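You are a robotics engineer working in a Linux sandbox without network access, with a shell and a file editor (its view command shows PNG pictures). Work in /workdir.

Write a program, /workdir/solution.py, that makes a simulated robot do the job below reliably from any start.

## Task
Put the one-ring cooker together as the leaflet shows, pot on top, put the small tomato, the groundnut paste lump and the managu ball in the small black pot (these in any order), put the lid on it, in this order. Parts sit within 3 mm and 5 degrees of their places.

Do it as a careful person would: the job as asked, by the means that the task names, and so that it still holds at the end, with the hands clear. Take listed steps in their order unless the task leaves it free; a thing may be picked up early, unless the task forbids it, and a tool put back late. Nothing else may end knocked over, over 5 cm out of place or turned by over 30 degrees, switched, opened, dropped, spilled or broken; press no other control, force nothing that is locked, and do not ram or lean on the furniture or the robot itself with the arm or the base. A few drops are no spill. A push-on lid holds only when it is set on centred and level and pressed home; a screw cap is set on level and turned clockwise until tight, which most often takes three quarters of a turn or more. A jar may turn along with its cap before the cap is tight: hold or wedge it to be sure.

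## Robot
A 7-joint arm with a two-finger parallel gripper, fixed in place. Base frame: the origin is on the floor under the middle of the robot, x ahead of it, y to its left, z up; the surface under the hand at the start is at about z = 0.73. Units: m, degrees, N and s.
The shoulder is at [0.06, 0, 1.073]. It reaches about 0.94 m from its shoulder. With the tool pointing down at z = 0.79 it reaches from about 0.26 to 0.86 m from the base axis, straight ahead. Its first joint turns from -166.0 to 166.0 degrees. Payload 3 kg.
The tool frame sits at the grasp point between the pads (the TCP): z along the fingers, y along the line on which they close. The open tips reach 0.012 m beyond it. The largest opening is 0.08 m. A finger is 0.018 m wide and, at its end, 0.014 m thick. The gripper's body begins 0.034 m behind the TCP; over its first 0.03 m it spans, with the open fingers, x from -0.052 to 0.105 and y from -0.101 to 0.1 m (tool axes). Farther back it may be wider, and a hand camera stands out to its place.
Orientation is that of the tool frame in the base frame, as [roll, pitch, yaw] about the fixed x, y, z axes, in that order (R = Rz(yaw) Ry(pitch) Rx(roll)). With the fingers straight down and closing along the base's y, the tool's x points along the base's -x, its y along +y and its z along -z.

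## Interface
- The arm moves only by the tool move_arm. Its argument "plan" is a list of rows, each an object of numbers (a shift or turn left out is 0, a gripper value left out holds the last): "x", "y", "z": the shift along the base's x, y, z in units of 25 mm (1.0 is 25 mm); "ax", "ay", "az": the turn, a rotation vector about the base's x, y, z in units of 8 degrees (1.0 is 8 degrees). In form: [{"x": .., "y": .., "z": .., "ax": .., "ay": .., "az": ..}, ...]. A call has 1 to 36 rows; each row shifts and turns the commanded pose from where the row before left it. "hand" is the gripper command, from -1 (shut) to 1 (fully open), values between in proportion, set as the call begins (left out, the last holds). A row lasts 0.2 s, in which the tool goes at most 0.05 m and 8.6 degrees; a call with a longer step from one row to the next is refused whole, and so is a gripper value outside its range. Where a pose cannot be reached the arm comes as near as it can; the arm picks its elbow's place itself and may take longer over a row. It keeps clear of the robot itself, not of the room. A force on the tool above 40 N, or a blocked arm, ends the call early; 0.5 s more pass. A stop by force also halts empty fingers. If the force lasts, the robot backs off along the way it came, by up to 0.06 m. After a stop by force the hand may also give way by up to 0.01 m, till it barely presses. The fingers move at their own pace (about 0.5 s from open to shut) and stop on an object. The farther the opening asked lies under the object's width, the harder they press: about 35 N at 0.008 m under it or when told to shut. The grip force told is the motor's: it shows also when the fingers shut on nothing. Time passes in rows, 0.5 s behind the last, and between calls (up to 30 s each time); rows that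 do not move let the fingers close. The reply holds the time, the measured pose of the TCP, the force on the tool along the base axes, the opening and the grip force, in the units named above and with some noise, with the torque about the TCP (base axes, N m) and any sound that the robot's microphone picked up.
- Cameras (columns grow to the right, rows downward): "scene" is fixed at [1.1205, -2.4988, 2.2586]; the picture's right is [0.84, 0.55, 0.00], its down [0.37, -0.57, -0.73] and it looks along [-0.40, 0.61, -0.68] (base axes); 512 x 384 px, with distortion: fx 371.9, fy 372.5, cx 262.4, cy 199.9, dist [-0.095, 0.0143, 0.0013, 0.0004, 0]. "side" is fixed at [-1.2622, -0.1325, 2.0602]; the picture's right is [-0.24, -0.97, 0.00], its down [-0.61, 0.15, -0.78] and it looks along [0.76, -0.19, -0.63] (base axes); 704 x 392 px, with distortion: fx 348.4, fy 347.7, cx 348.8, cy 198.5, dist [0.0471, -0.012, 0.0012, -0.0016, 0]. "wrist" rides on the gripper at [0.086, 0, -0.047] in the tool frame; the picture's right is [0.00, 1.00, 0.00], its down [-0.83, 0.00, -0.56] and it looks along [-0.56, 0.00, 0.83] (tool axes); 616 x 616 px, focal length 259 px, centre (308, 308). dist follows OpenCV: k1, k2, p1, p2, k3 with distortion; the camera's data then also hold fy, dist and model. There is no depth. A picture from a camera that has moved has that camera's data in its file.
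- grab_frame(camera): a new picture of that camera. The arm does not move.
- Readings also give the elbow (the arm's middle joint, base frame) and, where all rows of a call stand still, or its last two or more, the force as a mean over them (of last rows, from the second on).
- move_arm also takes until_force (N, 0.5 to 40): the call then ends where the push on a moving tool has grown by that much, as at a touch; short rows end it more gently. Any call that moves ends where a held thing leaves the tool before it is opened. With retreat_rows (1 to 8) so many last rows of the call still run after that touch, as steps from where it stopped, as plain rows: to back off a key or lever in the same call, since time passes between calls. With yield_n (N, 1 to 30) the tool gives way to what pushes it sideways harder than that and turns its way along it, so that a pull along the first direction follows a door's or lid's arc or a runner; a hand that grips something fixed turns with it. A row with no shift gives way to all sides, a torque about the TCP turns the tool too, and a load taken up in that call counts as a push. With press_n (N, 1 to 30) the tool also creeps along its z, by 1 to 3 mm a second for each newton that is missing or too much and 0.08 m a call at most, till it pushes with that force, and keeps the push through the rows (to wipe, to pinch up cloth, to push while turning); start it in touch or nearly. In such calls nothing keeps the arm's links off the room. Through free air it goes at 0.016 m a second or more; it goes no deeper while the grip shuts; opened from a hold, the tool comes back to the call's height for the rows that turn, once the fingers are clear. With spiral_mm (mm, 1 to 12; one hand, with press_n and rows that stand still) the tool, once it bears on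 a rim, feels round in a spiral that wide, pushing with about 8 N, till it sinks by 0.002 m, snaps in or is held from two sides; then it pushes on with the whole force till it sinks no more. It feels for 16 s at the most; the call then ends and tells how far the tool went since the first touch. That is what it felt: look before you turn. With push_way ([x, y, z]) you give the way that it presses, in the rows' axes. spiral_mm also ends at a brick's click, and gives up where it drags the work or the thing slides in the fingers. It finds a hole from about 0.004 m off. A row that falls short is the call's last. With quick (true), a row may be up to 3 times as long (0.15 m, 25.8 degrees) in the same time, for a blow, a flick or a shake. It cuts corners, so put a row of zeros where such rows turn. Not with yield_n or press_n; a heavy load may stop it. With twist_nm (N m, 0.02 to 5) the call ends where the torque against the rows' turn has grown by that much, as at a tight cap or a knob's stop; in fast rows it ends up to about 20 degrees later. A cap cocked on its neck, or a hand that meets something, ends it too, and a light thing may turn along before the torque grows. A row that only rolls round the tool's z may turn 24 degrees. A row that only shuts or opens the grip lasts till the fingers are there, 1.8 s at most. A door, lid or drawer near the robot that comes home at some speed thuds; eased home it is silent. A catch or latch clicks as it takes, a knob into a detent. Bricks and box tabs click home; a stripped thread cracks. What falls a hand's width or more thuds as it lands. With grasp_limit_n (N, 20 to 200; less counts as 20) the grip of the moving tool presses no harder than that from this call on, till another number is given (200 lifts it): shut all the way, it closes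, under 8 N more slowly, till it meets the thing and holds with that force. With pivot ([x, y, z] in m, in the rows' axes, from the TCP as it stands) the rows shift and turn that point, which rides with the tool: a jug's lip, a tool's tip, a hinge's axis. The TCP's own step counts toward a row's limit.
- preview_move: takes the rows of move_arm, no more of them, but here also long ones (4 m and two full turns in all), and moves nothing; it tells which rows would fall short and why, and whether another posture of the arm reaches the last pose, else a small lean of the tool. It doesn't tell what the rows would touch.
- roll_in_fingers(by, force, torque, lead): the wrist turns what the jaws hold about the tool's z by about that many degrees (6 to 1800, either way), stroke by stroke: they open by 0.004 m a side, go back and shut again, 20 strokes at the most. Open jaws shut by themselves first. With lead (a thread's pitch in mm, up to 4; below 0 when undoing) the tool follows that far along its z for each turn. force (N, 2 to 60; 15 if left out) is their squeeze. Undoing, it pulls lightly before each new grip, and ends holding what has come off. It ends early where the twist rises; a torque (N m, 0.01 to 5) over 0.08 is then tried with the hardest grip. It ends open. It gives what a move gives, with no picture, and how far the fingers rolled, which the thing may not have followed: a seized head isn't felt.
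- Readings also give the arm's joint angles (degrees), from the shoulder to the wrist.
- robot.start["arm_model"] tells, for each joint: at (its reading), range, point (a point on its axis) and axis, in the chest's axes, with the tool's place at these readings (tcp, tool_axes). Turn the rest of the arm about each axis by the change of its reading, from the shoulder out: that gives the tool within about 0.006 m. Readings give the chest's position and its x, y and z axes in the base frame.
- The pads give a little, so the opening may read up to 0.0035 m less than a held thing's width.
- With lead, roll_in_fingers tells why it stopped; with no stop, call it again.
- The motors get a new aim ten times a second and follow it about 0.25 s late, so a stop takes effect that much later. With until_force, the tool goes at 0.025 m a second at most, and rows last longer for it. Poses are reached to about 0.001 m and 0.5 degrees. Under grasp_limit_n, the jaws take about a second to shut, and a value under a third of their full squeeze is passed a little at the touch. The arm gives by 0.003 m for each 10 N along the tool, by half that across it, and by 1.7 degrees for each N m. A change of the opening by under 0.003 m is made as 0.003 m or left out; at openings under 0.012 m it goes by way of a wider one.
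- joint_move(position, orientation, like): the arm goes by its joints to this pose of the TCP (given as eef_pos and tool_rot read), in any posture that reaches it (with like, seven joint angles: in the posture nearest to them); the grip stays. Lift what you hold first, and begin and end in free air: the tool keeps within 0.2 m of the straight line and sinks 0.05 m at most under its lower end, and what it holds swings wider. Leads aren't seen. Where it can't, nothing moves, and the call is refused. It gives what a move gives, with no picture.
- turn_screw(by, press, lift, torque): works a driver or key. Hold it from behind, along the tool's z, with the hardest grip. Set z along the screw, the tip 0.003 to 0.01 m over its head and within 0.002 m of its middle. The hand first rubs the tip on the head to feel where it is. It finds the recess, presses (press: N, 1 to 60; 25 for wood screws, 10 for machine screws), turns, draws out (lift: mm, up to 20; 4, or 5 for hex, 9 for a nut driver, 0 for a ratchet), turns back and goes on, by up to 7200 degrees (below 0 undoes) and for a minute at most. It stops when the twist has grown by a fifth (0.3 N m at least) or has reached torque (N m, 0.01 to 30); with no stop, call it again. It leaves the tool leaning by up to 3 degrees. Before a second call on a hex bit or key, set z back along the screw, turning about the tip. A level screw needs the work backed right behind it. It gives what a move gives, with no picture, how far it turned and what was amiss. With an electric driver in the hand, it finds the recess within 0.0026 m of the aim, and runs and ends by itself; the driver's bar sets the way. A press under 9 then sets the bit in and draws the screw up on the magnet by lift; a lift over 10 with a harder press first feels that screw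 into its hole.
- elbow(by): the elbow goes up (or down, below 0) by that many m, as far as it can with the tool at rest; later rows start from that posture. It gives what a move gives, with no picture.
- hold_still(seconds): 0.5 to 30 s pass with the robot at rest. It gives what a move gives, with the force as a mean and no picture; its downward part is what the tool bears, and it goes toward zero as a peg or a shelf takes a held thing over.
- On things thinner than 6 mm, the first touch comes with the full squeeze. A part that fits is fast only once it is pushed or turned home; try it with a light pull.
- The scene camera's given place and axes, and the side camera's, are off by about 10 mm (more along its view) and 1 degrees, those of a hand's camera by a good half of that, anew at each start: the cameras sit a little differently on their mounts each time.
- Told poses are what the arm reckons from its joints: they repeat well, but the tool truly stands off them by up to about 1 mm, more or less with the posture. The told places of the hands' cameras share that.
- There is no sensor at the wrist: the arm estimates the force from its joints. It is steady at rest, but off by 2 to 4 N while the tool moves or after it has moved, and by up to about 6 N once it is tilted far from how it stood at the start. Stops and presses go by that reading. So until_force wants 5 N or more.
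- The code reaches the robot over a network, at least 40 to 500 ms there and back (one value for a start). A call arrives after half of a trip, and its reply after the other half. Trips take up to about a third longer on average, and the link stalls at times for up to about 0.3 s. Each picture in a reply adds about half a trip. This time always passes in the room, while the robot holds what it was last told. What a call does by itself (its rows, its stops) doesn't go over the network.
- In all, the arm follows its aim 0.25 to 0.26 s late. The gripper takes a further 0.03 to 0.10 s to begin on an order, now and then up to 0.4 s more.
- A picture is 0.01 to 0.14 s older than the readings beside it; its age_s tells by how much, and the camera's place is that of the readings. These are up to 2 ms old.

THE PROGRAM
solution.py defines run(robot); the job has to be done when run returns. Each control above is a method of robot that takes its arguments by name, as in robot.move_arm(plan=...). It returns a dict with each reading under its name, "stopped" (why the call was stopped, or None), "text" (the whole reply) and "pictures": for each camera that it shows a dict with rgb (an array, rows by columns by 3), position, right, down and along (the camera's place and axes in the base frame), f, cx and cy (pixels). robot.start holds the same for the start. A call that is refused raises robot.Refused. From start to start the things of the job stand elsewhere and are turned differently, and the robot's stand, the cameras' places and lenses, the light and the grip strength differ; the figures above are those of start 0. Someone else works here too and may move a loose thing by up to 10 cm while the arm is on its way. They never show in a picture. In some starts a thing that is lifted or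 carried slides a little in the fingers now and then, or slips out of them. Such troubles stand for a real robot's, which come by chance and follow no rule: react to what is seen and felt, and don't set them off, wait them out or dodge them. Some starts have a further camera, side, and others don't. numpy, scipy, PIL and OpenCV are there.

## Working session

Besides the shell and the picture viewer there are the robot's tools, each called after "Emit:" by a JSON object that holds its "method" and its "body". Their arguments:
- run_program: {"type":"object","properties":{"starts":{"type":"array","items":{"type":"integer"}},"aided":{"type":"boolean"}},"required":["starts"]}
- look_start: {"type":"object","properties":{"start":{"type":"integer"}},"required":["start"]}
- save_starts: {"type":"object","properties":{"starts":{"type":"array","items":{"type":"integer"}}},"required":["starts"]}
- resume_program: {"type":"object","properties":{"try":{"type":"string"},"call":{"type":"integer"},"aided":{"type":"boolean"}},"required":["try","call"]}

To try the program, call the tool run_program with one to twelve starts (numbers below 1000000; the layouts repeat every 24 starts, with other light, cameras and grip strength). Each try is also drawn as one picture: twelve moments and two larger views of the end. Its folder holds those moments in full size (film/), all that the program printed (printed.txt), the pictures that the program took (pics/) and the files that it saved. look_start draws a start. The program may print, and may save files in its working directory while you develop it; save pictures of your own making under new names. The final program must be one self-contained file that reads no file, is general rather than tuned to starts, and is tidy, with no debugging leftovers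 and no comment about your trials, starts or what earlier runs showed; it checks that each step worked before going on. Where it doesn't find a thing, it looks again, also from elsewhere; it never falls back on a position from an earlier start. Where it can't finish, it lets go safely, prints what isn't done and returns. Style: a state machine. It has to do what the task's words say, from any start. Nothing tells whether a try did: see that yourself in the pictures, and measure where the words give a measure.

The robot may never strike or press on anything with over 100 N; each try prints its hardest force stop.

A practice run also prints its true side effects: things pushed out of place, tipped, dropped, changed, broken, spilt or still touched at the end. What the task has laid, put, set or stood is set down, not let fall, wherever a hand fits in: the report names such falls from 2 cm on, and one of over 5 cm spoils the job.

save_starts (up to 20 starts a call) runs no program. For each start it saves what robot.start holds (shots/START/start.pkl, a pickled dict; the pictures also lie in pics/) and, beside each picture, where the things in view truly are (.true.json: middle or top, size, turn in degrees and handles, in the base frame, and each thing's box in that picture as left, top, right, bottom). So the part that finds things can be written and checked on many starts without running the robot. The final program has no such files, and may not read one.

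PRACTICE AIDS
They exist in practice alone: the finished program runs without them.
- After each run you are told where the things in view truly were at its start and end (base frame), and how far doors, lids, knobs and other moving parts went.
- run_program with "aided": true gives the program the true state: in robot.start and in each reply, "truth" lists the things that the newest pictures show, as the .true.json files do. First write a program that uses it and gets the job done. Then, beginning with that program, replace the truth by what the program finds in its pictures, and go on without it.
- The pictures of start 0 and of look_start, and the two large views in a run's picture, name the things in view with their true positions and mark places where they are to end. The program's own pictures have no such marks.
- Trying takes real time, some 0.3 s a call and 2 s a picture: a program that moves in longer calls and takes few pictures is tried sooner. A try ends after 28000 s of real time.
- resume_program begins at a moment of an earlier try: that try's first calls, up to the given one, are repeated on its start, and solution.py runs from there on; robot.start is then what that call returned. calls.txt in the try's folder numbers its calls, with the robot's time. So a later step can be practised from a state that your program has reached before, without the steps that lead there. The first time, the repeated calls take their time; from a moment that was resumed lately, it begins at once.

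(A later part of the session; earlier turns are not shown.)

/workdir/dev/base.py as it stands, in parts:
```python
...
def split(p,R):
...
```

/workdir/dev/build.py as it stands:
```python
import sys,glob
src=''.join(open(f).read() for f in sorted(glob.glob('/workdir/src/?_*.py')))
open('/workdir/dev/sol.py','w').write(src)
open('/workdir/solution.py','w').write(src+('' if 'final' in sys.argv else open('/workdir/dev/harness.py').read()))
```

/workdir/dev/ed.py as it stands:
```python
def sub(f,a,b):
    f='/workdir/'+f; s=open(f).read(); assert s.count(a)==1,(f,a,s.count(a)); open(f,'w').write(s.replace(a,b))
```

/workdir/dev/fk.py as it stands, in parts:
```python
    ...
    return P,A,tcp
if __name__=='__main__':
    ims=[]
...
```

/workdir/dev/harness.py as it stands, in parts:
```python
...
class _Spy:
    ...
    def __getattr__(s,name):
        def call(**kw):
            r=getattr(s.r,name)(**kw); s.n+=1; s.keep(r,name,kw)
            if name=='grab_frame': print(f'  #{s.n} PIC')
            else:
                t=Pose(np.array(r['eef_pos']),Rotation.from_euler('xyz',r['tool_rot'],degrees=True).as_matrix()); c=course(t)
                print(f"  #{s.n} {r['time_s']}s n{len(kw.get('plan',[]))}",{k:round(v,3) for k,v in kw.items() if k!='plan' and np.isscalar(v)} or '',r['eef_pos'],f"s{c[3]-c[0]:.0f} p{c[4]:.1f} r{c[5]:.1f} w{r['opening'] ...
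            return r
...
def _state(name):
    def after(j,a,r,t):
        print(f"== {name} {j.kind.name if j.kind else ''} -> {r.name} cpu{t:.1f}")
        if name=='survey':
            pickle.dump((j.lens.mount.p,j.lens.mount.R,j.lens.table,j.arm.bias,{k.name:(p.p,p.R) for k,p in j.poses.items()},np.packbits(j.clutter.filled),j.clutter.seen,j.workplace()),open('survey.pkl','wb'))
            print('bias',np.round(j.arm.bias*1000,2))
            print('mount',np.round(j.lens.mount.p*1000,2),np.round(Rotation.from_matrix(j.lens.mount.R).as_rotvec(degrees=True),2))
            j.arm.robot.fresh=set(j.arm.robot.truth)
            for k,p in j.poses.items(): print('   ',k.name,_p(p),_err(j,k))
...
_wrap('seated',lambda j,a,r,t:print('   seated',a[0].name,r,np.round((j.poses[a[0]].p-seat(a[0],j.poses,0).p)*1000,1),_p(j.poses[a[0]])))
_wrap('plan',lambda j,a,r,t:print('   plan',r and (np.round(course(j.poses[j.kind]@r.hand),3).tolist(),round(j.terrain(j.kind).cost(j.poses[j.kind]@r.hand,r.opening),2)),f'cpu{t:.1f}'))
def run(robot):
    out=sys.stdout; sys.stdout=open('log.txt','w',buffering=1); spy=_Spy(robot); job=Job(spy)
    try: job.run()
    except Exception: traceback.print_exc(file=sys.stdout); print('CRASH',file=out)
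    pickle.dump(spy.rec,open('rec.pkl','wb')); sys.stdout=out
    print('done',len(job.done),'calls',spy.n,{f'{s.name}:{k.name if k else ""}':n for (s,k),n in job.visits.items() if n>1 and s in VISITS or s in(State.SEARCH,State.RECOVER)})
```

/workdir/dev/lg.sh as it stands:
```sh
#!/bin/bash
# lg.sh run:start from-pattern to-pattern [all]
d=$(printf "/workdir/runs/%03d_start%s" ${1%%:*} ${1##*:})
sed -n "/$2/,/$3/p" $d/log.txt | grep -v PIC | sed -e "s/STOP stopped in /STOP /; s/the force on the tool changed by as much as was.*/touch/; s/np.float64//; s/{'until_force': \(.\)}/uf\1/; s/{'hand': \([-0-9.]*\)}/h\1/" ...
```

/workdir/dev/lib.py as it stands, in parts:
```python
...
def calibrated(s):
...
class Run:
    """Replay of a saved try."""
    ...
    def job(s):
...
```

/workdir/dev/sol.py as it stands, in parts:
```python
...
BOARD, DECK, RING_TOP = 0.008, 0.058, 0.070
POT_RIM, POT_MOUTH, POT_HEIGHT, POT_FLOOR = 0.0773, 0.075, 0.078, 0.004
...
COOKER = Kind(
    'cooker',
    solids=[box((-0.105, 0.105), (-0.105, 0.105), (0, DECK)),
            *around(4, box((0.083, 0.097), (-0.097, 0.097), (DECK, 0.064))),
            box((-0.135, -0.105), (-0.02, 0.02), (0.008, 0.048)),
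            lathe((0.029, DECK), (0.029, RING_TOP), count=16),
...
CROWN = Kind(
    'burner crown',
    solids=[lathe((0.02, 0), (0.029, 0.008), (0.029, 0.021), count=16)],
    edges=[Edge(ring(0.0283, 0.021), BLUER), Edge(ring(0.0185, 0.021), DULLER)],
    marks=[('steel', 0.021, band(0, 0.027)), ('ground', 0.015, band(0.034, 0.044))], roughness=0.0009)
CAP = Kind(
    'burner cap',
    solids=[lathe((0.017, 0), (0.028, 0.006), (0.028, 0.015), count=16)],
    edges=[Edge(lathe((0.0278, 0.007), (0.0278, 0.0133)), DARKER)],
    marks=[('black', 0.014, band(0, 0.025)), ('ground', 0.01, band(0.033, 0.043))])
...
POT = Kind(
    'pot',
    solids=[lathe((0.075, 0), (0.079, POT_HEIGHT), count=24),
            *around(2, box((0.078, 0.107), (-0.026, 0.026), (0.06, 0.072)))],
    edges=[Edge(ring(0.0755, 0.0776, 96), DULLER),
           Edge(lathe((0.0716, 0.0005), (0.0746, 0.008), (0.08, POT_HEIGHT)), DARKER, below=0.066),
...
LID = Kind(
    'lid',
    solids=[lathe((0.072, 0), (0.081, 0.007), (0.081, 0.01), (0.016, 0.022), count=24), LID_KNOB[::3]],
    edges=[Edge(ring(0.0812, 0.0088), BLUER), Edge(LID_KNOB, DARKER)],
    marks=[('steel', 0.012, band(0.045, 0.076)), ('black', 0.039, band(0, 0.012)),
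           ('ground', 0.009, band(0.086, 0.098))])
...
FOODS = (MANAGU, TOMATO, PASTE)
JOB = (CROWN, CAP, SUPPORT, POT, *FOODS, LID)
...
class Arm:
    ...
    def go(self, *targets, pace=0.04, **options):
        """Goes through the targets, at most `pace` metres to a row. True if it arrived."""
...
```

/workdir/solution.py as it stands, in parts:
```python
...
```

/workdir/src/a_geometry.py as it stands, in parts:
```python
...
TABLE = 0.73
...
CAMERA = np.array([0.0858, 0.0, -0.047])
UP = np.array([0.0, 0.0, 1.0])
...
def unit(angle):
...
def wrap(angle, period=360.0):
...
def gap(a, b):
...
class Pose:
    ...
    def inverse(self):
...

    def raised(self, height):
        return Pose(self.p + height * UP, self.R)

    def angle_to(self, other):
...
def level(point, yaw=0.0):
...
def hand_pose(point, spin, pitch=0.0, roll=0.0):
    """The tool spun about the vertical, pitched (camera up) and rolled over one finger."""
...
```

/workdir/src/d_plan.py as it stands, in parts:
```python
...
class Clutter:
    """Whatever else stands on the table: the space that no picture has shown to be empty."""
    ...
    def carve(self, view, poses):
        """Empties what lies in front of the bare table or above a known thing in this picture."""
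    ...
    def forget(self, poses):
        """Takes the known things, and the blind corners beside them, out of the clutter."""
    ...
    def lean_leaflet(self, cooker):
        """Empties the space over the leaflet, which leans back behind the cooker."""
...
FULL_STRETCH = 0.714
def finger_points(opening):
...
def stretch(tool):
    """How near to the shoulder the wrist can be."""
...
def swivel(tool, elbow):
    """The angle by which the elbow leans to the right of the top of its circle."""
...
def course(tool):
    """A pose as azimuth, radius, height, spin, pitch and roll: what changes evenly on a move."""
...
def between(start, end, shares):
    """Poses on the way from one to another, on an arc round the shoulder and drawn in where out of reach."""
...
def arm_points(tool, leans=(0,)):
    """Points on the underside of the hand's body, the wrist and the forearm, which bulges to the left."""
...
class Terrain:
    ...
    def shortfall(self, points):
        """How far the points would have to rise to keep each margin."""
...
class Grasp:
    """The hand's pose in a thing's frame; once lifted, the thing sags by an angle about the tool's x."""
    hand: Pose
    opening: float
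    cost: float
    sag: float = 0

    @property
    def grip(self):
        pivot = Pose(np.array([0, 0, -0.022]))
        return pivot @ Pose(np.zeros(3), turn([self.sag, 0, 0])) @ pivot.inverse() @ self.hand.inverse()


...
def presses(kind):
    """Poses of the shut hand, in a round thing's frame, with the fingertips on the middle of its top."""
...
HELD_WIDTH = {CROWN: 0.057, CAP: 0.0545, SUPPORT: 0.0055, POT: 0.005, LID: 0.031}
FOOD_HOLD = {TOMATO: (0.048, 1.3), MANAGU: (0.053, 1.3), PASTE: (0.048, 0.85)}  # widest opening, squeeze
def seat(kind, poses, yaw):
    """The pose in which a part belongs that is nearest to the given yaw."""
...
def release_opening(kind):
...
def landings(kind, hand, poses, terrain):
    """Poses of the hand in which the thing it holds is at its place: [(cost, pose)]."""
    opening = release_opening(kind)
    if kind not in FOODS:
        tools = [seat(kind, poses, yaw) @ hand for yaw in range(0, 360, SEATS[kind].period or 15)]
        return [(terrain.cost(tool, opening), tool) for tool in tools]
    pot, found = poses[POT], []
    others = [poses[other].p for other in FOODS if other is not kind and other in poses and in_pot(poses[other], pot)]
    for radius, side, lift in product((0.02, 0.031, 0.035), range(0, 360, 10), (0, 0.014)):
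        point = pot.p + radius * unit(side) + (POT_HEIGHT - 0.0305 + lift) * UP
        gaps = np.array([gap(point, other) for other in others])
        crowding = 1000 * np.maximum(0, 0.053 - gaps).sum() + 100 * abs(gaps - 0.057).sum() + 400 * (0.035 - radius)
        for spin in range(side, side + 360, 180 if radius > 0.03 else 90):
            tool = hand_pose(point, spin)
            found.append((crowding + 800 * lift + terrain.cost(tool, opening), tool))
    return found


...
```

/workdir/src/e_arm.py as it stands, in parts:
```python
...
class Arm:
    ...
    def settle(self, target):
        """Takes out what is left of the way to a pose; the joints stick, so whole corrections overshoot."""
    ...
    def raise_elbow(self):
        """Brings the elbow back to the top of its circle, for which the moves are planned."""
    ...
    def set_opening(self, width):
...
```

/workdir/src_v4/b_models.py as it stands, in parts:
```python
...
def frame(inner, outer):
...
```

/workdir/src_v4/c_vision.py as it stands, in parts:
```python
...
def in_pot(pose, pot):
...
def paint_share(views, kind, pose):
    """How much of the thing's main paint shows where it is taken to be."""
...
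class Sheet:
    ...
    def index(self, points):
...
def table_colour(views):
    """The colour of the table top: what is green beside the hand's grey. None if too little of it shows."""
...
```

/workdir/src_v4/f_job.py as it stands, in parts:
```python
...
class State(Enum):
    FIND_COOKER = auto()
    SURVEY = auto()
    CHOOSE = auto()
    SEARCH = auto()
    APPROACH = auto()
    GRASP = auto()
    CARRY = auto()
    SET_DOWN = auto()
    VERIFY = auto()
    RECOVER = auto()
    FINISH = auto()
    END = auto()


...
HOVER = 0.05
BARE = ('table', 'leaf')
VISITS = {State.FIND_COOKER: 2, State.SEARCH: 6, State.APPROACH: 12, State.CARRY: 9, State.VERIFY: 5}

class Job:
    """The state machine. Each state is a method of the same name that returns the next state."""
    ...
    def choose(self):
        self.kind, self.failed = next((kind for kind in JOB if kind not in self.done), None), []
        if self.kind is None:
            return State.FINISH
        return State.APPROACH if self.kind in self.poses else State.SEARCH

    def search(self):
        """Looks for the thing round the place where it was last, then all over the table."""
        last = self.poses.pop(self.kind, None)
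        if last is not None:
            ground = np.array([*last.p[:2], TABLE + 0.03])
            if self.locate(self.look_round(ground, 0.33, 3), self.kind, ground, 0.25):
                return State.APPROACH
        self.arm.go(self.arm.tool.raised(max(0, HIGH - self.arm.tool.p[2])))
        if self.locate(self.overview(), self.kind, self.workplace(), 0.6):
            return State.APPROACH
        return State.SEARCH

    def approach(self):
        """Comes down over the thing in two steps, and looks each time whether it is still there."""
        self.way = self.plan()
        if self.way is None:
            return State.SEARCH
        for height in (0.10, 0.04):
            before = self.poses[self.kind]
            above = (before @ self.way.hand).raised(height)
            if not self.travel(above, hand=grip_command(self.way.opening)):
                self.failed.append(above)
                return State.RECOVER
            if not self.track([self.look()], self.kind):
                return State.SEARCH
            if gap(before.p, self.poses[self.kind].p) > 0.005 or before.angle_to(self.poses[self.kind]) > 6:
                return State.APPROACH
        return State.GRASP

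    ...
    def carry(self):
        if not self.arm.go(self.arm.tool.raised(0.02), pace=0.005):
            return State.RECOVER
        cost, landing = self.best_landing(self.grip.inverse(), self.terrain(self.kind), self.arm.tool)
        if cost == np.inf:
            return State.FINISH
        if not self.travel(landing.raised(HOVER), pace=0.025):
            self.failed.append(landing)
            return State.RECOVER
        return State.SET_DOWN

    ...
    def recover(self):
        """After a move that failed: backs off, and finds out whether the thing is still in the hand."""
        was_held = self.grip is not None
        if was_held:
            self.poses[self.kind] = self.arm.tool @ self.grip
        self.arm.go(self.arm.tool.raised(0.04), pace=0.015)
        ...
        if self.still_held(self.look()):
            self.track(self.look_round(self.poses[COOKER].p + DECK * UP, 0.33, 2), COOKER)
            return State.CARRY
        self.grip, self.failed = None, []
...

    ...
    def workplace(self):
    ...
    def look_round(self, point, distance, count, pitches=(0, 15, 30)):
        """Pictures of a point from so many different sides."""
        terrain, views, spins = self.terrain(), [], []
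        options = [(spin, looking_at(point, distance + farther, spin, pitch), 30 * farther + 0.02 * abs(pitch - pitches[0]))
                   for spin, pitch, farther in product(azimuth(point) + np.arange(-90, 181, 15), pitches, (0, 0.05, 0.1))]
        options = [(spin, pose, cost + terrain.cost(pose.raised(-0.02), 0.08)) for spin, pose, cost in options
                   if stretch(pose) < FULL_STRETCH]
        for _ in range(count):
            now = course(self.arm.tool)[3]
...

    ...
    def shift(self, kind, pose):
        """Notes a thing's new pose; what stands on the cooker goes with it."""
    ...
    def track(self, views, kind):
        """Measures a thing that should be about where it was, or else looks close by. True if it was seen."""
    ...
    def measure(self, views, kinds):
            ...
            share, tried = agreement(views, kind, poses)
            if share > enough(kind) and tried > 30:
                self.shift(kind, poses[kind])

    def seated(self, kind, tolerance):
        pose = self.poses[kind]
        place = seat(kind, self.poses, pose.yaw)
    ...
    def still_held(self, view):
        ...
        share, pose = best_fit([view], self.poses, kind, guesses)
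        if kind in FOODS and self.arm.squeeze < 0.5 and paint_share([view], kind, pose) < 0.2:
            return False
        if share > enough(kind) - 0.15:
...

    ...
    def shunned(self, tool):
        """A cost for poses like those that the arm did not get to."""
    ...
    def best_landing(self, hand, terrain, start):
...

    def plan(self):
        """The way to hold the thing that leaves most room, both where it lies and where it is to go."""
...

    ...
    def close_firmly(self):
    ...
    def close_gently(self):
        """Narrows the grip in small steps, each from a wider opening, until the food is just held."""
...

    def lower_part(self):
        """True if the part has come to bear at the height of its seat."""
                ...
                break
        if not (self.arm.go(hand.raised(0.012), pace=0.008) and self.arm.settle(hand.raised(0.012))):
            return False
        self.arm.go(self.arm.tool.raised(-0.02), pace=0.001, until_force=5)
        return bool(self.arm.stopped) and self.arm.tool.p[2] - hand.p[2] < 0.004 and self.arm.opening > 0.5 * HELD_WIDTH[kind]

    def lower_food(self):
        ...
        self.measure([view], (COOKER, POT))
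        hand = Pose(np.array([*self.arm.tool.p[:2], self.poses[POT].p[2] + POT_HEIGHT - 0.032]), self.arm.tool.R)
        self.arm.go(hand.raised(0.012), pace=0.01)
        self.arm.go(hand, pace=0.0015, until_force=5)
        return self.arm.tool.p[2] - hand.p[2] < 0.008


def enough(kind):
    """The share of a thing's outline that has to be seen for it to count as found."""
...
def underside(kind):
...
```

```bash
cd /workdir/dev; python3 - <<'E'
from ed import sub
F='src/f_job.py'
sub(F,'''    GRASP = auto()
''','''    NUDGE = auto()
    GRASP = auto()
''')
sub(F,'''VISITS = {State.FIND_COOKER: 2, State.SEARCH: 6, State.APPROACH: 12, State.CARRY: 9, State.VERIFY: 5}''',
'''TIGHT = 5.0
VISITS = {State.FIND_COOKER: 2, State.SEARCH: 8, State.APPROACH: 16, State.NUDGE: 4, State.CARRY: 12, State.VERIFY: 5}''')
sub(F,'''        self.way = self.plan()
        if self.way is None:
            return State.SEARCH
        for height in (0.10, 0.04):''','''        if self.kind in FOODS and in_pot(self.poses[self.kind], self.poses[POT]):
            return State.VERIFY
        self.way = self.plan()
        if self.way is None:
            return State.SEARCH
        for height in (0.10, 0.04):''')
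sub(F,'''                return State.APPROACH
        return State.GRASP

    def grasp(self):
        hand = self.poses[self.kind] @ self.way.hand
        if not (self.arm.go(hand.raised(0.033), hand, pace=0.004, until_force=8) and self.arm.settle(hand)):
            self.failed.append(hand)
            return State.RECOVER
        if not (self.close_gently() if self.kind in FOODS else self.close_firmly()):
            self.arm.set_opening(self.way.opening)
            self.arm.go(self.arm.tool.raised(0.05))
            return State.SEARCH
        self.grip, self.origin = self.way.grip, self.arm.tool
        return State.CARRY
''','''                return State.APPROACH
        if not self.has_room(self.poses[self.kind] @ self.way.hand):
            self.failed.append(above)
            return State.APPROACH
        return State.GRASP if self.way.drag is None else State.NUDGE

    def nudge(self):
        """Draws a thing out of a tight corner with the shut fingertips on its top."""
        pose = self.poses[self.kind]
        hand = pose @ self.way.hand
        if not self.touch_down(hand, 0.01):
            self.failed.append(hand)
            return State.RECOVER
        pressing = self.arm.tool.raised(-0.0015)
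        self.arm.go(pressing, pressing.moved(self.way.drag), pace=0.003, until_force=20)
        self.poses[self.kind] = pose.moved((self.arm.tool.p - pressing.p) * [1, 1, 0])
        self.arm.go(self.arm.tool.raised(0.05), pace=0.015)
        return State.APPROACH

    def grasp(self):
        hand = self.poses[self.kind] @ self.way.hand
        if not (self.take_gently(hand) if self.kind in FOODS else self.take_firmly(hand)):
            self.failed.append(hand)
            self.arm.set_opening(self.way.opening)
            return State.RECOVER
        self.grip, self.origin = self.way.grip, self.arm.tool
        return State.CARRY
''')
sub(F,'''        if not self.travel(landing.raised(HOVER), pace=0.025):
''','''        if not (self.travel(landing.raised(HOVER), pace=0.025) and self.has_room(landing)):
''')
sub(F,'''            self.track(self.look_round(self.poses[COOKER].p + DECK * UP, 0.33, 2), COOKER)
            return State.CARRY''','''            if self.visits[State.SET_DOWN, self.kind]:
                self.track(self.look_round(self.poses[COOKER].p + DECK * UP, 0.33, 2, pitches=(0,)), COOKER)
            return State.CARRY''')
sub(F,'''        terrain, views, spins = self.terrain(), [], []
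''','''        terrain, views, spins = self.terrain(None if self.grip is None else self.kind), [], []
''')
sub(F,'''                   if stretch(pose) < FULL_STRETCH]
''','''                   if stretch(pose) < FULL_STRETCH and terrain.shortfall(pose(self.load()))[-1] < 0]
''')
sub(F,'''            if share > enough(kind) and tried > 30:
                self.shift(kind, poses[kind])
''','''            if share > enough(kind) and tried > 30:
                old, new = self.poses[kind], poses[kind]
                trust = 0.25 if kind is COOKER and self.done else 1  # only its ring is sharp, and that gets covered
                self.shift(kind, level(old.p + trust * (new.p - old.p), old.yaw + trust * wrap(new.yaw - old.yaw)))
''')
sub(F,'''paint_share([view], kind, pose) < 0.2:
            return False''','''paint_share([view], kind, pose) < 0.4:
            return False''')
s=open('/workdir/'+F).read()
a=s.index('    def plan(self):'); b=s.index('    def lower_part(self):')
s=s[:a]+'''    def rated_ways(self, ways, pose, terrain):
        """The ways to bring the hand to a thing with their costs, the best first."""
        tools = [pose @ way.hand for way in ways]
        costs = [way.cost + terrain.cost(tool, way.opening) + self.shunned(tool) for way, tool in zip(ways, tools)]
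        return sorted(zip(costs, ways), key=lambda option: option[0])

    def plan(self):
        """The way to hold the thing that leaves most room, both where it lies and where it is to go."""
        terrain, pose = self.terrain(self.kind), self.poses[self.kind]
        rated = self.rated_ways(self.ways[self.kind], pose, terrain)
        if rated[0][0] > TIGHT and self.kind in (CROWN, CAP, LID) and pose.p[2] < TABLE + 0.005:
            way = self.plan_drag(rated[0][0], terrain)
            if way is not None:
                return way
        lowest, best = np.inf, None
        for cost, way in rated[:1 if self.kind in FOODS else 120]:
            if cost >= lowest:
                break
            cost += self.best_landing(way.grip.inverse(), terrain, pose @ way.hand)[0]
            if cost < lowest:
                lowest, best = cost, way
        return best

    def plan_drag(self, present, terrain):
        """A way to draw the thing over free table to where a grasp costs less than at present, or None."""
        kind, pose, middle = self.kind, self.poses[self.kind], self.workplace()
        goals, shares = [], np.linspace(0.2, 1, 5)
        for length, heading in product((0.03, 0.06, 0.09), range(0, 360, 30)):
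            drag = length * unit(heading)
            free = all(terrain.shortfall(pose(kind.points) + share * drag)[0] < 0 for share in shares)
            if free and gap(pose.p + drag, middle) < gap(pose.p, middle) + 0.02:
                goals.append((self.rated_ways(self.ways[kind][1::6], pose.moved(drag), terrain)[0][0] + 15 * length, drag))
        ways = self.rated_ways([*presses(kind)], pose, terrain)[:40]
        options = [(after + max(cost, *(terrain.cost((pose @ way.hand).moved(share * drag), 0) for share in shares)), way, drag)
                   for after, drag in sorted(goals, key=lambda goal: goal[0])[:5] for cost, way in ways]
        cost, way, drag = min(options, key=lambda option: option[0], default=(np.inf, None, None))
        return Grasp(way.hand, 0, cost, drag=drag) if cost < present else None

    def has_room(self, target):
        """Whether the arm, with its elbow as it stands, will keep clear of things at a pose."""
        points = arm_points(target, [swivel(self.arm.tool, self.arm.elbow)])
        return self.terrain(self.kind).shortfall(points)[0] < 0.004

    def load(self):
        """Points under the fingers and what they hold, in the tool frame."""
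        held = [] if self.grip is None else [self.grip(underside(self.kind))]
        return np.vstack([finger_points(0.03), finger_points(0.08), *held])

    def travel(self, target, pace=0.04, **options):
        """Goes to a pose: up, across over everything on the way, and down."""
        start, load = self.arm.tool, self.load()
        if gap(start.p, target.p) < 0.006 and start.angle_to(target) < 7:
            return self.arm.go(target, pace=min(pace, 0.02), **options)
        terrain = self.terrain(None if self.grip is None else self.kind)
        height = max(pose.p[2] + terrain.shortfall(np.vstack([arm_points(pose, (-40, -20, 0, 20, 40)), pose(load)]))[-1]
                     for pose in between(start, target, np.linspace(0, 1, 40)))
        stops = [pose.raised(max(0, height - pose.p[2])) for pose in (start, target)]
        if not self.arm.go(*stops, pace=pace, **options):
            return False
        self.arm.raise_elbow()
        return height <= target.p[2] or self.arm.go(target, pace=pace)

    def touch_down(self, hand, slack):
        """Lowers the hand till it bears on something. True if that is at most `slack` above the pose."""
        above = hand.raised(0.012)
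        if not (self.arm.go(above, pace=0.005, until_force=12) and self.arm.settle(above)):
            return False
        self.arm.go(self.arm.tool.raised(-0.02), pace=0.001, until_force=5)
        return self.arm.stopped and self.arm.tool.p[2] - hand.p[2] < slack

    def take_firmly(self, hand):
        if not (self.arm.go(hand.raised(0.033), hand, pace=0.004, until_force=8) and self.arm.settle(hand)):
            return False
        self.arm.set_opening(0)
        return abs(self.arm.opening - HELD_WIDTH[self.kind]) < 0.003

    def take_gently(self, hand):
        """Slides the fingers down over a food, a little narrower each time, until it sits lightly between them."""
        widest, squeeze = FOOD_HOLD[self.kind]
        above = hand.raised(0.02)
        if not (self.arm.go(hand.raised(0.033), above, pace=0.004, until_force=8) and self.arm.settle(above)):
            return False
        for opening in widest - 0.00094 * np.arange(11):
            self.arm.set_opening(opening)
            self.arm.go(hand, pace=0.002, until_force=10)
            if self.arm.tool.p[2] > hand.p[2] + 0.004:
                return False
            if self.arm.squeeze > squeeze:
                return True
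            self.arm.set_opening(opening + 0.005)
            self.arm.go(above, pace=0.01)
        return False

'''+s[b:]
open('/workdir/'+F,'w').write(s)
sub(F,'''        if not (self.arm.go(hand.raised(0.012), pace=0.008) and self.arm.settle(hand.raised(0.012))):
            return False
        self.arm.go(self.arm.tool.raised(-0.02), pace=0.001, until_force=5)
        return bool(self.arm.stopped) and self.arm.tool.p[2] - hand.p[2] < 0.004 and self.arm.opening > 0.5 * HELD_WIDTH[kind]
''','''        slack = 0.003 if self.visits[State.SET_DOWN, kind] < 3 else 0.008
        return self.touch_down(hand, slack) and self.arm.opening > 0.5 * HELD_WIDTH[kind]
''')
sub(F,'''        hand = Pose(np.array([*self.arm.tool.p[:2], self.poses[POT].p[2] + POT_HEIGHT - 0.032]), self.arm.tool.R)
        self.arm.go(hand.raised(0.012), pace=0.01)
        self.arm.go(hand, pace=0.0015, until_force=5)
        return self.arm.tool.p[2] - hand.p[2] < 0.008
''','''        cost, hand = self.best_landing(self.grip.inverse(), self.terrain(self.kind), self.arm.tool)
        if cost == np.inf or not self.travel(hand.raised(HOVER), pace=0.01):
            return False
        if self.arm.go(hand.raised(0.012), pace=0.004, until_force=7):
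            self.arm.go(hand.raised(-0.0015), pace=0.0015, until_force=5)
        return self.arm.tool.p[2] - hand.p[2] < 0.012
''')
sub('src/d_plan.py','''    """The hand's pose in a thing's frame; once lifted, the thing sags by an angle about the tool's x."""
    hand: Pose
    opening: float
    cost: float
    sag: float = 0
''','''    """The hand's pose in a thing's frame.

    Once lifted, the thing sags by an angle about the tool's x; with `drag` it is only drawn that way over the table.
    """
    hand: Pose
    opening: float
    cost: float
    sag: float = 0
    drag: np.ndarray = None
''')
sub('src/a_geometry.py','''    def raised(self, height):
        return Pose(self.p + height * UP, self.R)
''','''    def moved(self, shift):
        return Pose(self.p + shift, self.R)

    def raised(self, height):
        return self.moved(height * UP)
''')
sub('dev/harness.py',"""('STOP '+r['stopped'][:70]) if r['stopped'] else '',""","""('STOP '+r['stopped'][:70]) if r['stopped'] else '', ' '.join('STOP '+l for l in r['text'].split('\\n') if 'leant' in l or 'sound' in l or 'thud' in l), f"el{swivel(t,np.array(r['elbow'])):.0f}" if name=='elbow' or abs(swivel(t,np.array(r['elbow'])))>25 else '',""")
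sub('dev/harness.py',"""round(j.terrain(j.kind).cost(j.poses[j.kind]@r.hand,r.opening),2)),""","""round(float(j.terrain(j.kind).cost(j.poses[j.kind]@r.hand,r.opening)),2),r.drag),""")
sub('dev/harness.py',"""print('bias',np.round(j.arm.bias*1000,2))""","""print('bias',np.round(j.arm.bias*1000,2),np.round((j.arm.mount.p-CAMERA)*1000,2))""")
sub('dev/harness.py',"""s in(State.SEARCH,State.RECOVER)""","""s in(State.SEARCH,State.RECOVER,State.NUDGE)""")
E
cat > t_plan.py <<'E'
from lib import *
class Fake:
    Refused=RuntimeError
    start=dict(eef_pos=[.5,0,1.1],tool_rot=[180,0,180],opening=.08,finger_force=0,stopped=None,text='',elbow=[0,0,1.4],pictures={'wrist':dict(position=[0.414,0,1.147],right=[1,0,0],down=[0,1,0],along=[0,0,1])})
def job10(s):
    V,P,T,L=calibrated(s); V=[v for v in V if v.tag in('near','far','close')]; L.table=table_colour(V)
    j=Job(Fake()); j.lens=L; j.poses=dict(P); j.clutter=Clutter(j.workplace())
    for v in V: j.clutter.carve(v,P)
    j.clutter.forget(P); j.clutter.lean_leaflet(P[COOKER]); return j
def report(j):
    o=[]
    for k in JOB:
        for _ in range(2):
            j.kind=k; t1=time.time(); w=j.plan()
            if w is None: o.append(k.name[-4:]+' NONE'); break
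            g=j.poses[k]@w.hand; c=course(g); te=j.terrain(k)
            if w.drag is not None:
                o.append(f"DRAG({j.rated_ways(j.ways[k],j.poses[k],te)[0][0]:.1f}) {w.drag[:2].round(2)} s{c[3]-c[0]:.0f} p{c[4]:.0f} r{c[5]:.0f} c{te.cost(g,0):.1f} ({time.time()-t1:.0f}s)"); j.poses[k]=j.poses[k].moved(w.drag); continue
            lc,land=j.best_landing(w.hand,te,g); l=course(land); pc=te.cost(g,w.opening)
            if pc>1.6 or lc>(4 if k not in FOODS else 9): o.append(f"{k.name[-4:]} s{c[3]-c[0]:.0f} p{c[4]:.0f} r{c[5]:.0f} c{pc:.1f}>s{l[3]-l[0]:.0f} c{lc:.1f}")
            j.poses[k]=land@w.hand.inverse() if k not in FOODS else level([*land.p[:2],j.poses[POT].p[2]+POT_FLOOR]); break
        if w is None and k not in FOODS: j.poses[k]=seat(k,j.poses,0)
    return ' | '.join(o)
if __name__=='__main__':
    for s in sys.argv[1:]:
        j=Run(s).job() if ':' in s else job10(int(s)); print(s,report(j),flush=True)
E
python3 build.py; (python3 t_plan.py 61 62 65 66 67 71 49 53 > /tmp/p1 2>&1 &  python3 t_plan.py 18:96 18:98 18:99 18:100 18:102 18:103 18:104 18:105 18:106 18:107 > /tmp/p2 2>&1; wait); cat /tmp/p1 /tmp/p2
```

```text
61 DRAG(inf) [-0.08  0.04] s181 p25 r-14 c3.6 (1s) | rown s171 p8 r0 c1.9>s115 c1.7 | aste s-50 p0 r-0 c0.0>s-72 c9.0
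62 rown s121 p36 r0 c2.2>s140 c1.4 |  cap s169 p36 r-3 c4.5>s165 c3.5
65 rown s164 p22 r-0 c3.4>s158 c3.5 | aste s-7 p0 r0 c0.0>s45 c12.1
66  cap s175 p29 r-0 c1.9>s190 c2.4 | mato s-5 p0 r-0 c0.0>s-54 c9.0 | aste s-80 p-0 r-0 c0.0>s62 c9.9 | lid s202 p43 r-0 c3.8>s164 c0.1
67 aste s69 p-0 r-0 c0.0>s7 c9.5
71 aste s-74 p-0 r0 c0.0>s55 c9.5
49 aste s-14 p0 r-0 c0.0>s44 c9.1
53 rown s155 p8 r0 c2.2>s132 c1.6 |  cap s181 p29 r0 c4.3>s162 c3.6
18:96 rown s178 p36 r3 c2.2>s167 c1.5 | aste s-51 p0 r-0 c0.0>s-51 c9.1
18:98  cap s179 p36 r-0 c3.4>s157 c3.6 | aste s4 p-8 r0 c0.0>s79 c14.9
18:99 aste s14 p0 r0 c0.0>s85 c9.2
18:100 aste s-18 p0 r0 c0.0>s-80 c12.2
18:102 aste s-2 p0 r0 c0.0>s71 c14.9
18:103 rown s118 p36 r0 c5.6>s131 c1.4 |  cap s36 p-15 r0 c3.5>s77 c3.5 | aste s20 p0 r0 c0.0>s54 c12.1
18:104 rown s43 p-15 r-0 c3.1>s7 c1.6 | aste s-32 p-0 r0 c0.0>s55 c9.3
18:105 rown s152 p43 r-0 c3.2>s156 c3.5 | aste s13 p0 r0 c0.0>s-76 c12.2
18:106  cap s188 p36 r-0 c2.5>s165 c1.6
18:107 
```

```bash
cd /workdir/dev; cat > t_land.py <<'E'
from t_plan import *
for s in ('18:98','18:102','18:96'):
    j=Run(s).job()
    for k in JOB[:4]: j.poses[k]=seat(k,j.poses,0)
    pot=j.poses[POT]
    for k in FOODS:
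        j.kind=k; te=j.terrain(k); t=time.time(); c,l=j.best_landing(None,te,hand_pose([.5,0,1],0)); d=l.p-pot.p
        print(s,k.name,round(c,1),'r%.3f a%.0f z%.4f spin%.0f'%(np.hypot(*d[:2]),np.degrees(np.arctan2(d[1],d[0])),l.p[2],course(l)[3]),round(te.cost(l,release_opening(k)),1),round(time.time()-t,2))
        j.poses[k]=level([*l.p[:2],pot.p[2]+POT_FLOOR])
    t=time.time(); j.poses.pop(PASTE); j.poses[MANAGU]=level(pot.p+[-0.0237,0.0145,0.004]); j.poses[TOMATO]=level(pot.p+[0.0355,-0.0054,0.004]); te=j.terrain(k); c,l=j.best_landing(None,te,hand_pose([.5,0,1],0)); d=l.p-pot.p
    print('   hard',round(c,1),'r%.3f a%.0f z%.4f spin%.0f'%(np.hypot(*d[:2]),np.degrees(np.arctan2(d[1],d[0])),l.p[2],course(l)[3]))
E
python3 t_land.py
```

```text
18:98 managu ball 8.3 r0.031 a20 z0.8815 spin20 6.6 0.33
18:98 tomato 8.5 r0.031 a170 z0.8815 spin-10 6.6 0.3
18:98 groundnut paste 12.2 r0.035 a-80 z0.8815 spin-80 8.6 0.3
   hard 13.3 r0.035 a-100 z0.8815 spin80
18:102 managu ball 8.3 r0.031 a20 z0.8815 spin20 6.6 0.27
18:102 tomato 8.5 r0.031 a170 z0.8815 spin-10 6.6 0.26
18:102 groundnut paste 12.3 r0.035 a-90 z0.8815 spin90 8.6 0.26
   hard 13.3 r0.035 a-100 z0.8815 spin80
18:96 managu ball 8.3 r0.031 a-150 z0.8815 spin30 6.6 0.29
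18:96 tomato 8.4 r0.031 a-20 z0.8815 spin-20 6.6 0.26
18:96 groundnut paste 9.3 r0.035 a100 z0.8815 spin100 8.6 0.27
   hard 13.3 r0.035 a-100 z0.8815 spin80
```

```bash
cd /workdir/dev; python3 - <<'E'
from ed import sub
sub('src/d_plan.py','100 * abs(gaps - 0.057).sum()','400 * abs(gaps - 0.056).sum()')
E
python3 build.py; python3 -c "import ast;ast.parse(open('/workdir/solution.py').read())"
```

```text
(no output)
```

Emit:
{"method": "run_program", "body": {"starts": [109,101,98], "aided": true}}

```text
start 109: the program ran to its end; ended at 805 s after 400 calls; force stops 0; side effects: none; picture: runs/024_start109/film.png
truly, at the start (base frame, m): burner crown middle [0.839, 0.365, 0.74], turned -79.0 degrees; little burner cap middle [0.801, 0.459, 0.737], turned -50.0 degrees; square pan support middle [0.583, 0.425, 0.753], turned -112.0 degrees; small black pot middle [0.505, -0.059, 0.769], turned -13.0 degrees; small tomato middle [0.427, 0.111, 0.757], turned 155.0 degrees; groundnut paste lump middle [0.539, 0.224, 0.755], turned 45.0 degrees; managu ball middle [0.483, 0.167, 0.758], turned 45.0 degrees; steel pot lid middle [0.769, -0.092, 0.75], turned 114.0 degrees; prep board middle [0.483, 0.168, 0.734], turned 45.0 degrees; one-ring cooker middle [0.748, 0.18, 0.769], turned -90.0 degrees
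truly, at the end (base frame, m): burner crown middle [0.75, 0.18, 0.802], turned -14.0 degrees; little burner cap middle [0.751, 0.181, 0.813], turned -95.0 degrees; square pan support middle [0.751, 0.18, 0.811], turned -90.0 degrees; small black pot middle [0.751, 0.18, 0.873], turned -91.0 degrees; small tomato middle [0.755, 0.151, 0.857], turned -103.0 degrees; pot top [0.751, 0.18, 0.838], turned -91.0 degrees; groundnut paste lump middle [0.779, 0.203, 0.855], turned 91.0 degrees; managu ball middle [0.723, 0.191, 0.858], turned 4.0 degrees; steel pot lid middle [0.751, 0.18, 0.926], turned 113.0 degrees; prep board middle [0.484, 0.168, 0.734], turned 45.0 degrees; one-ring cooker middle [0.748, 0.18, 0.769], turned -90.0 degrees
done 8 calls 400 {'APPROACH:burner crown': 3, 'SEARCH:burner crown': 1, 'NUDGE:burner crown': 1, 'APPROACH:groundnut paste': 7, 'RECOVER:groundnut paste': 6, 'CARRY:groundnut paste': 4, 'SEARCH:groundnut paste': 3}

start 101: the program ran to its end; ended at 615 s after 311 calls; force stops 0; side effects: none; picture: runs/024_start101/film.png
truly, at the start (base frame, m): burner crown middle [0.681, 0.159, 0.74], turned -111.0 degrees; little burner cap middle [0.866, 0.328, 0.737], turned 13.0 degrees; square pan support middle [0.537, 0.166, 0.753], turned 0.0 degrees; small black pot middle [0.633, -0.277, 0.769], turned 69.0 degrees; small tomato middle [0.413, -0.047, 0.757], turned 99.0 degrees; groundnut paste lump middle [0.57, -0.079, 0.755], turned -11.0 degrees; managu ball middle [0.491, -0.063, 0.758], turned -11.0 degrees; steel pot lid middle [0.848, -0.296, 0.75], turned -88.0 degrees
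truly, at the end (base frame, m): burner crown middle [0.8, -0.02, 0.802], turned -104.0 degrees; little burner cap middle [0.801, -0.02, 0.813], turned 0.0 degrees; square pan support middle [0.8, -0.02, 0.811], turned 0.0 degrees; small black pot middle [0.801, -0.02, 0.873], turned 90.0 degrees; small tomato middle [0.819, 0.013, 0.856], turned 166.0 degrees; pot top [0.801, -0.02, 0.838], turned 90.0 degrees; groundnut paste lump middle [0.797, -0.048, 0.855], turned 49.0 degrees; managu ball middle [0.762, 0.001, 0.858], turned -63.0 degrees; steel pot lid middle [0.801, -0.019, 0.926], turned -137.0 degrees; prep board middle [0.492, -0.063, 0.734], turned -11.0 degrees
done 8 calls 311 {'APPROACH:burner cap': 3, 'APPROACH:managu ball': 3, 'RECOVER:managu ball': 1, 'APPROACH:groundnut paste': 2, 'RECOVER:groundnut paste': 1, 'CARRY:lid': 2, 'RECOVER:lid': 1}

start 98: the program ran to its end; ended at 775 s after 389 calls; force stops 0; side effects: none; picture: runs/024_start98/film.png
truly, at the start (base frame, m): burner crown middle [0.784, 0.22, 0.74], turned 37.0 degrees; little burner cap middle [0.877, 0.307, 0.737], turned -13.0 degrees; square pan support middle [0.61, 0.265, 0.753], turned 0.0 degrees; small black pot middle [0.589, -0.257, 0.769], turned -176.0 degrees; small tomato middle [0.556, 0.122, 0.757], turned 25.0 degrees; pot top [0.589, -0.257, 0.734], turned -176.0 degrees; groundnut paste lump middle [0.571, -0.037, 0.755], turned -85.0 degrees; managu ball middle [0.563, 0.043, 0.758], turned -85.0 degrees; steel pot lid middle [0.805, -0.252, 0.75], turned -90.0 degrees; prep board middle [0.563, 0.042, 0.734], turned -85.0 degrees; one-ring cooker middle [0.748, -0.02, 0.769], turned -90.0 degrees
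truly, at the end (base frame, m): burner crown middle [0.75, -0.02, 0.802], turned 60.0 degrees; little burner cap middle [0.75, -0.021, 0.813], turned -54.0 degrees; square pan support middle [0.75, -0.021, 0.811], turned 0.0 degrees; small black pot middle [0.75, -0.021, 0.873], turned -90.0 degrees; small tomato middle [0.75, -0.051, 0.857], turned 111.0 degrees; pot top [0.75, -0.021, 0.838], turned -90.0 degrees; groundnut paste lump middle [0.576, -0.039, 0.755], turned -84.0 degrees; managu ball middle [0.732, 0.002, 0.858], turned -105.0 degrees; steel pot lid middle [0.805, -0.252, 0.75], turned -90.0 degrees; prep board middle [0.564, 0.041, 0.734], turned -84.0 degrees; one-ring cooker middle [0.748, -0.02, 0.769], turned -90.0 degrees
done 6 calls 389 {'APPROACH:burner cap': 2, 'CARRY:burner cap': 2, 'VERIFY:burner cap': 2, 'APPROACH:groundnut paste': 6, 'RECOVER:groundnut paste': 14, 'CARRY:groundnut paste': 13, 'SEARCH:groundnut paste': 3}
```

```bash
cd /workdir/dev; ./lg.sh 24:98 "== choose groundnut" "== search groundnut" all | cut -c1-150 | head -60; ./lg.sh 24:109 "== choose burner crown" "== grasp" all | cut -c1-150
```

```text
== choose groundnut paste -> APPROACH cpu0.0
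   plan ([-4.209, 0.511, 0.762, 0.0, -8.0, 0.0], 0.0, None) cpu0.4
  #182 388.7s n21 h0.525 [0.5682, -0.0376, 0.948] s4 p-8.2 r0.3 w0.0612 g0.1 F[1.1, 0.4, 0.0]    
  #183 390.5s n6  [0.5693, -0.0378, 0.8614] s4 p-8.1 r0.3 w0.0612 g0.0 F[1.2, 0.8, 0.9]    
   track groundnut paste True [0.5695, -0.0373, 0.738] y0.0 t0.0 1.00/66 c0.81 err[-0.5, 0.7, -0.3] dy-5.0 tt0
  #185 392.7s n6 h0.525 [0.5678, -0.0374, 0.8018] s4 p-8.0 r-0.3 w0.0612 g0.1 F[0.6, -0.6, -0.2]    
   track groundnut paste True [0.5684, -0.0372, 0.738] y0.0 t0.0 1.00/60 c0.76 err[-1.6, 0.8, -0.3] dy-5.0 tt0
== approach groundnut paste -> GRASP cpu0.9
  #187 395.4s n8 uf8 [0.5674, -0.0375, 0.7813] s4 p-8.0 r-0.3 w0.0612 g0.0 F[0.9, 0.7, 0.5]    
  #188 396.9s n3 h0.2 [0.5675, -0.0378, 0.7814] s4 p-8.0 r0.1 w0.0481 g0.1 F[0.8, 2.3, 0.0]    
  #189 399.8s n12 {'until_force': 10} [0.568, -0.038, 0.7664] s4 p-7.9 r-0.5 w0.0481 g0.0 F[0.5, -0.4, 0.6] STOP row 11: touch
  #190 401.0s n3 h0.525 [0.5681, -0.0371, 0.7658] s4 p-8.2 r-0.1 w0.0612 g0.0 F[-0.3, 0.6, 1.0]    
== grasp groundnut paste -> RECOVER cpu0.0
  #191 402.8s n6  [0.5678, -0.0375, 0.8057] s4 p-8.2 r-0.1 w0.0612 g0.0 F[0.3, 0.0, 0.4]    
== recover groundnut paste -> APPROACH cpu0.0
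   plan ([-4.249, 0.509, 0.762, 20.0, -15.0, 0.0], 0.0, None) cpu0.4
  #192 405.6s n8 h0.525 [0.5668, -0.0378, 0.8616] s24 p-15.0 r0.2 w0.0612 g0.1 F[-0.1, -1.3, 0.5]    
   track groundnut paste True [0.5706, -0.0383, 0.738] y0.0 t0.0 1.00/66 c0.84 err[-2.4, -0.3, -0.3] dy-4.0 tt0
  #194 407.8s n6 h0.525 [0.5687, -0.0389, 0.8015] s24 p-14.9 r-0.2 w0.0612 g0.0 F[0.5, 0.4, -0.3]    
   track groundnut paste True [0.5694, -0.0391, 0.738] y0.0 t0.0 1.00/58 c0.78 err[-3.6, -1.1, -0.3] dy-4.0 tt0
== approach groundnut paste -> GRASP cpu1.0
  #196 410.5s n8 uf8 [0.5678, -0.0403, 0.7821] s24 p-14.9 r-0.2 w0.0612 g0.0 F[0.6, -0.2, 0.4]    
  #197 411.7s n3 h0.2 [0.5677, -0.0403, 0.7821] s24 p-15.4 r-0.1 w0.0481 g0.0 F[1.2, 1.6, 0.2]    
  #198 414.9s n13 {'until_force': 10} [0.5676, -0.0395, 0.7612] s25 p-14.7 r0.2 w0.0481 g0.4 F[-0.3, 0.3, 0.2]    
  #199 416.2s n3 h0.325 [0.5675, -0.0399, 0.7611] s25 p-14.7 r0.2 w0.0531 g0.0 F[-1.1, -0.4, 1.2]    
  #200 418.0s n6  [0.568, -0.0401, 0.7813] s24 p-15.0 r-0.2 w0.0531 g0.1 F[-0.2, 1.1, -0.2]    
  #201 419.4s n3 h0.176 [0.568, -0.0401, 0.7812] s24 p-15.0 r-0.2 w0.0473 g0.1 F[-0.2, 1.1, -0.1]    
  #202 422.5s n12 {'until_force': 10} [0.5679, -0.0399, 0.7621] s24 p-14.8 r0.2 w0.0473 g0.0 F[-0.8, 0.3, 1.8]    
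  #203 423.9s n3 h0.301 [0.5679, -0.0399, 0.762] s24 p-14.8 r0.2 w0.0522 g0.1 F[-0.6, 0.1, 1.0]    
  #204 425.6s n5  [0.5674, -0.04, 0.7807] s24 p-15.5 r-0.1 w0.0522 g0.1 F[1.2, -1.0, -0.1]    
  #205 427.0s n3 h0.153 [0.5674, -0.0399, 0.7807] s24 p-15.5 r-0.1 w0.0464 g0.0 F[1.2, -1.0, -0.1]    
  #206 430.0s n12 {'until_force': 10} [0.5675, -0.04, 0.7635] s25 p-14.9 r0.2 w0.0464 g0.9 F[-0.1, -1.0, 0.3] STOP row 12: touch
== grasp groundnut paste -> CARRY cpu0.1
  #207 432.1s n7  [0.5673, -0.04, 0.7841] s25 p-14.9 r0.3 w0.0464 g0.2 F[0.3, 0.0, 0.6]    
  #208 437.3s n21  [0.7827, -0.0092, 0.959] s21 p0.1 r-0.2 w0.0464 g0.1 F[1.0, -0.1, 1.5]    
  #209 439.0s n5  [0.7823, -0.0083, 0.9311] s20 p-0.1 r0.1 w0.0464 g0.0 F[1.1, 0.4, 0.5]    
== carry groundnut paste -> SET_DOWN cpu0.4
   held False [0.7786, -0.0098, 0.9079] y-0.2 t15.0 slid [0. 0. 0.] 0.00/43 c0.00 err[209.7, 29.7, 169.1] dy-4.2 tt0
== set_down groundnut paste -> RECOVER cpu0.3
  #211 441.3s n6  [0.7826, -0.0083, 0.9713] s20 p-0.1 r0.1 w0.0464 g0.0 F[0.8, 0.3, 0.2]    
   held False [0.7786, -0.0099, 0.9483] y-0.2 t15.0 slid [0. 0. 0.] 0.23/43 c0.39 err[209.6, 29.6, 209.5] dy-4.2 tt0
  #213 443.3s n3 h1.0 [0.7826, -0.0083, 0.9712] s20 p-0.1 r0.1 w0.08 g0.1 F[0.7, 0.4, 0.2]    
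== recover groundnut paste -> SEARCH cpu0.3
  #214 445.5s n7  [0.6813, -0.0347, 0.986] s17 p-0.1 r0.2 w0.08 g0.2 F[-0.3, 0.3, -0.5]    
  #216 449.6s n15  [0.7767, -0.1101, 0.9868] s98 p-0.1 r-0.2 w0.08 g0.0 F[-0.5, 0.5, -0.1]    
  #217 451.0s n0 {'by': 0.2} [0.7764, -0.1101, 0.9864] s98 p-0.1 r-0.1 w0.08 g0.0 F[0.2, 0.0, 1.4]   el3 
  #219 455.5s n16  [0.8142, -0.0201, 1.0039] s166 p14.8 r0.2 w0.08 g0.1 F[0.7, -0.4, -1.2]    
   locate groundnut paste True [0.573, -0.0377, 0.738] y0.0 t0.0 1.00/130 c0.51 err[-0.0, 0.3, -0.3] dy-4.0 tt0
== search groundnut paste -> APPROACH cpu1.3
== choose burner crown -> APPROACH cpu0.0
   plan ([25.175, 0.855, 0.761, 210.0, 25.0, -14.0], 3.59, array([-0.07794229,  0.045     ,  0.        ])) cpu0.6
  #20 57.4s n36 h-1.0 [0.8191, 0.3416, 0.875] s142 p20.7 r-12.0 w0.0 g16.7 F[-0.9, -0.4, -2.1]    
  #21 59.8s n9 h-1.0 [0.8345, 0.3642, 0.8616] s185 p25.0 r-14.1 w0.0 g16.6 F[0.8, 1.1, -1.7]    
   track burner crown True [0.8392, 0.3638, 0.73] y-0.0 t0.0 0.99/143 c0.56 err[0.2, -1.2, 0.5] dy4.0 tt0
  #23 62.2s n7 h-1.0 [0.8332, 0.3646, 0.8014] s185 p24.7 r-13.7 w0.0 g17.3 F[0.0, 1.8, -1.1]    
   locate burner crown False
   track burner crown False [0.8392, 0.3638, 0.73] y-0.0 t0.0 0.02/109 c0.00 err[52.2, 7.8, 0.5] dy4.0 tt0
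== approach burner crown -> SEARCH cpu1.2
  #25 65.1s n9  [0.8131, 0.3594, 1.0059] s164 p29.8 r-0.2 w0.0 g16.8 F[-0.6, -0.3, -3.7]    
  #27 72.0s n30  [0.7485, 0.3228, 0.9855] s-0 p0.1 r0.1 w0.0 g16.8 F[0.5, 0.5, -3.1]    
  #28 73.2s n0 {'by': 0.2} [0.749, 0.3224, 0.9853] s-0 p-0.0 r0.1 w0.0 g17.1 F[0.2, 0.4, -2.3]   el-8 
   locate burner crown True [0.7873, 0.3551, 0.73] y-0.0 t0.0 1.00/185 c0.86 err[0.3, -0.9, 0.5] dy4.0 tt0
== search burner crown -> APPROACH cpu0.9
   plan ([26.303, 0.808, 0.761, 180.0, 15.0, -14.0], 1.53, array([-0.07794229,  0.045     ,  0.        ])) cpu1.2
  #30 81.4s n28 h-1.0 [0.7835, 0.359, 0.8599] s154 p15.1 r-13.9 w0.0 g16.7 F[-1.4, -0.5, -0.6]    
   track burner crown True [0.7873, 0.3553, 0.73] y-0.0 t0.0 1.00/138 c0.81 err[0.3, -0.7, 0.5] dy4.0 tt0
  #32 83.5s n6 h-1.0 [0.7846, 0.3581, 0.8008] s154 p15.1 r-13.9 w0.0 g16.8 F[0.7, 0.7, -1.3]    
   track burner crown True [0.7873, 0.3549, 0.73] y-0.0 t0.0 0.92/118 c0.69 err[0.3, -1.1, 0.5] dy4.0 tt0
== approach burner crown -> NUDGE cpu1.8
  #34 86.1s n8 {'until_force': 12} [0.7844, 0.358, 0.7723] s154 p15.0 r-14.4 w0.0 g17.3 F[-0.9, 0.2, -2.2]    
  #35 89.9s n23 uf5 [0.7844, 0.3584, 0.7601] s154 p14.9 r-14.4 w0.0 g17.9 F[0.0, -1.7, -0.3] STOP row 16: touch
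  #36 97.3s n34 {'until_force': 20} [0.7081, 0.4029, 0.76] s148 p15.1 r-14.3 w0.0 g17.0 F[2.1, -1.7, 4.2]    
  #37 99.3s n7  [0.7072, 0.4033, 0.8085] s148 p14.6 r-14.2 w0.0 g17.1 F[-1.6, -0.3, -4.0]    
== nudge burner crown -> APPROACH cpu0.0
   plan ([31.527, 0.764, 0.749, -10.0, 0.0, 0.0], 2.6, None) cpu1.0
  #38 107.9s n33 h0.85 [0.7103, 0.4005, 0.849] s-42 p0.0 r-0.1 w0.0738 g0.1 F[0.0, 0.9, -2.3]    
  #39 108.8s n0 {'by': 0.2} [0.7103, 0.4004, 0.8489] s-42 p0.0 r-0.0 w0.0738 g0.1 F[0.1, 1.0, -2.3]   el-13 
   track burner crown True [0.7095, 0.4001, 0.73] y-0.0 t0.0 0.98/129 c0.82 err[-0.5, -0.9, 0.5] dy3.0 tt0
  #41 111.2s n7 h0.85 [0.7097, 0.4004, 0.7889] s-42 p0.0 r-0.0 w0.0738 g0.0 F[-0.1, -0.5, -1.4]    
   track burner crown True [0.7097, 0.4005, 0.73] y-0.0 t0.0 0.96/113 c0.72 err[-0.3, -0.5, 0.5] dy3.0 tt0
== approach burner crown -> GRASP cpu1.6
  #43 114.8s n13 uf8 [0.7102, 0.4009, 0.749] s-41 p0.1 r0.0 w0.0738 g0.1 F[0.1, 1.5, -0.7]    
  #44 116.2s n3 h-1.0 [0.7102, 0.401, 0.7491] s-41 p0.1 r0.0 w0.0568 g27.0 F[0.2, 1.5, -0.7]    
== grasp burner crown -> CARRY cpu0.0
```

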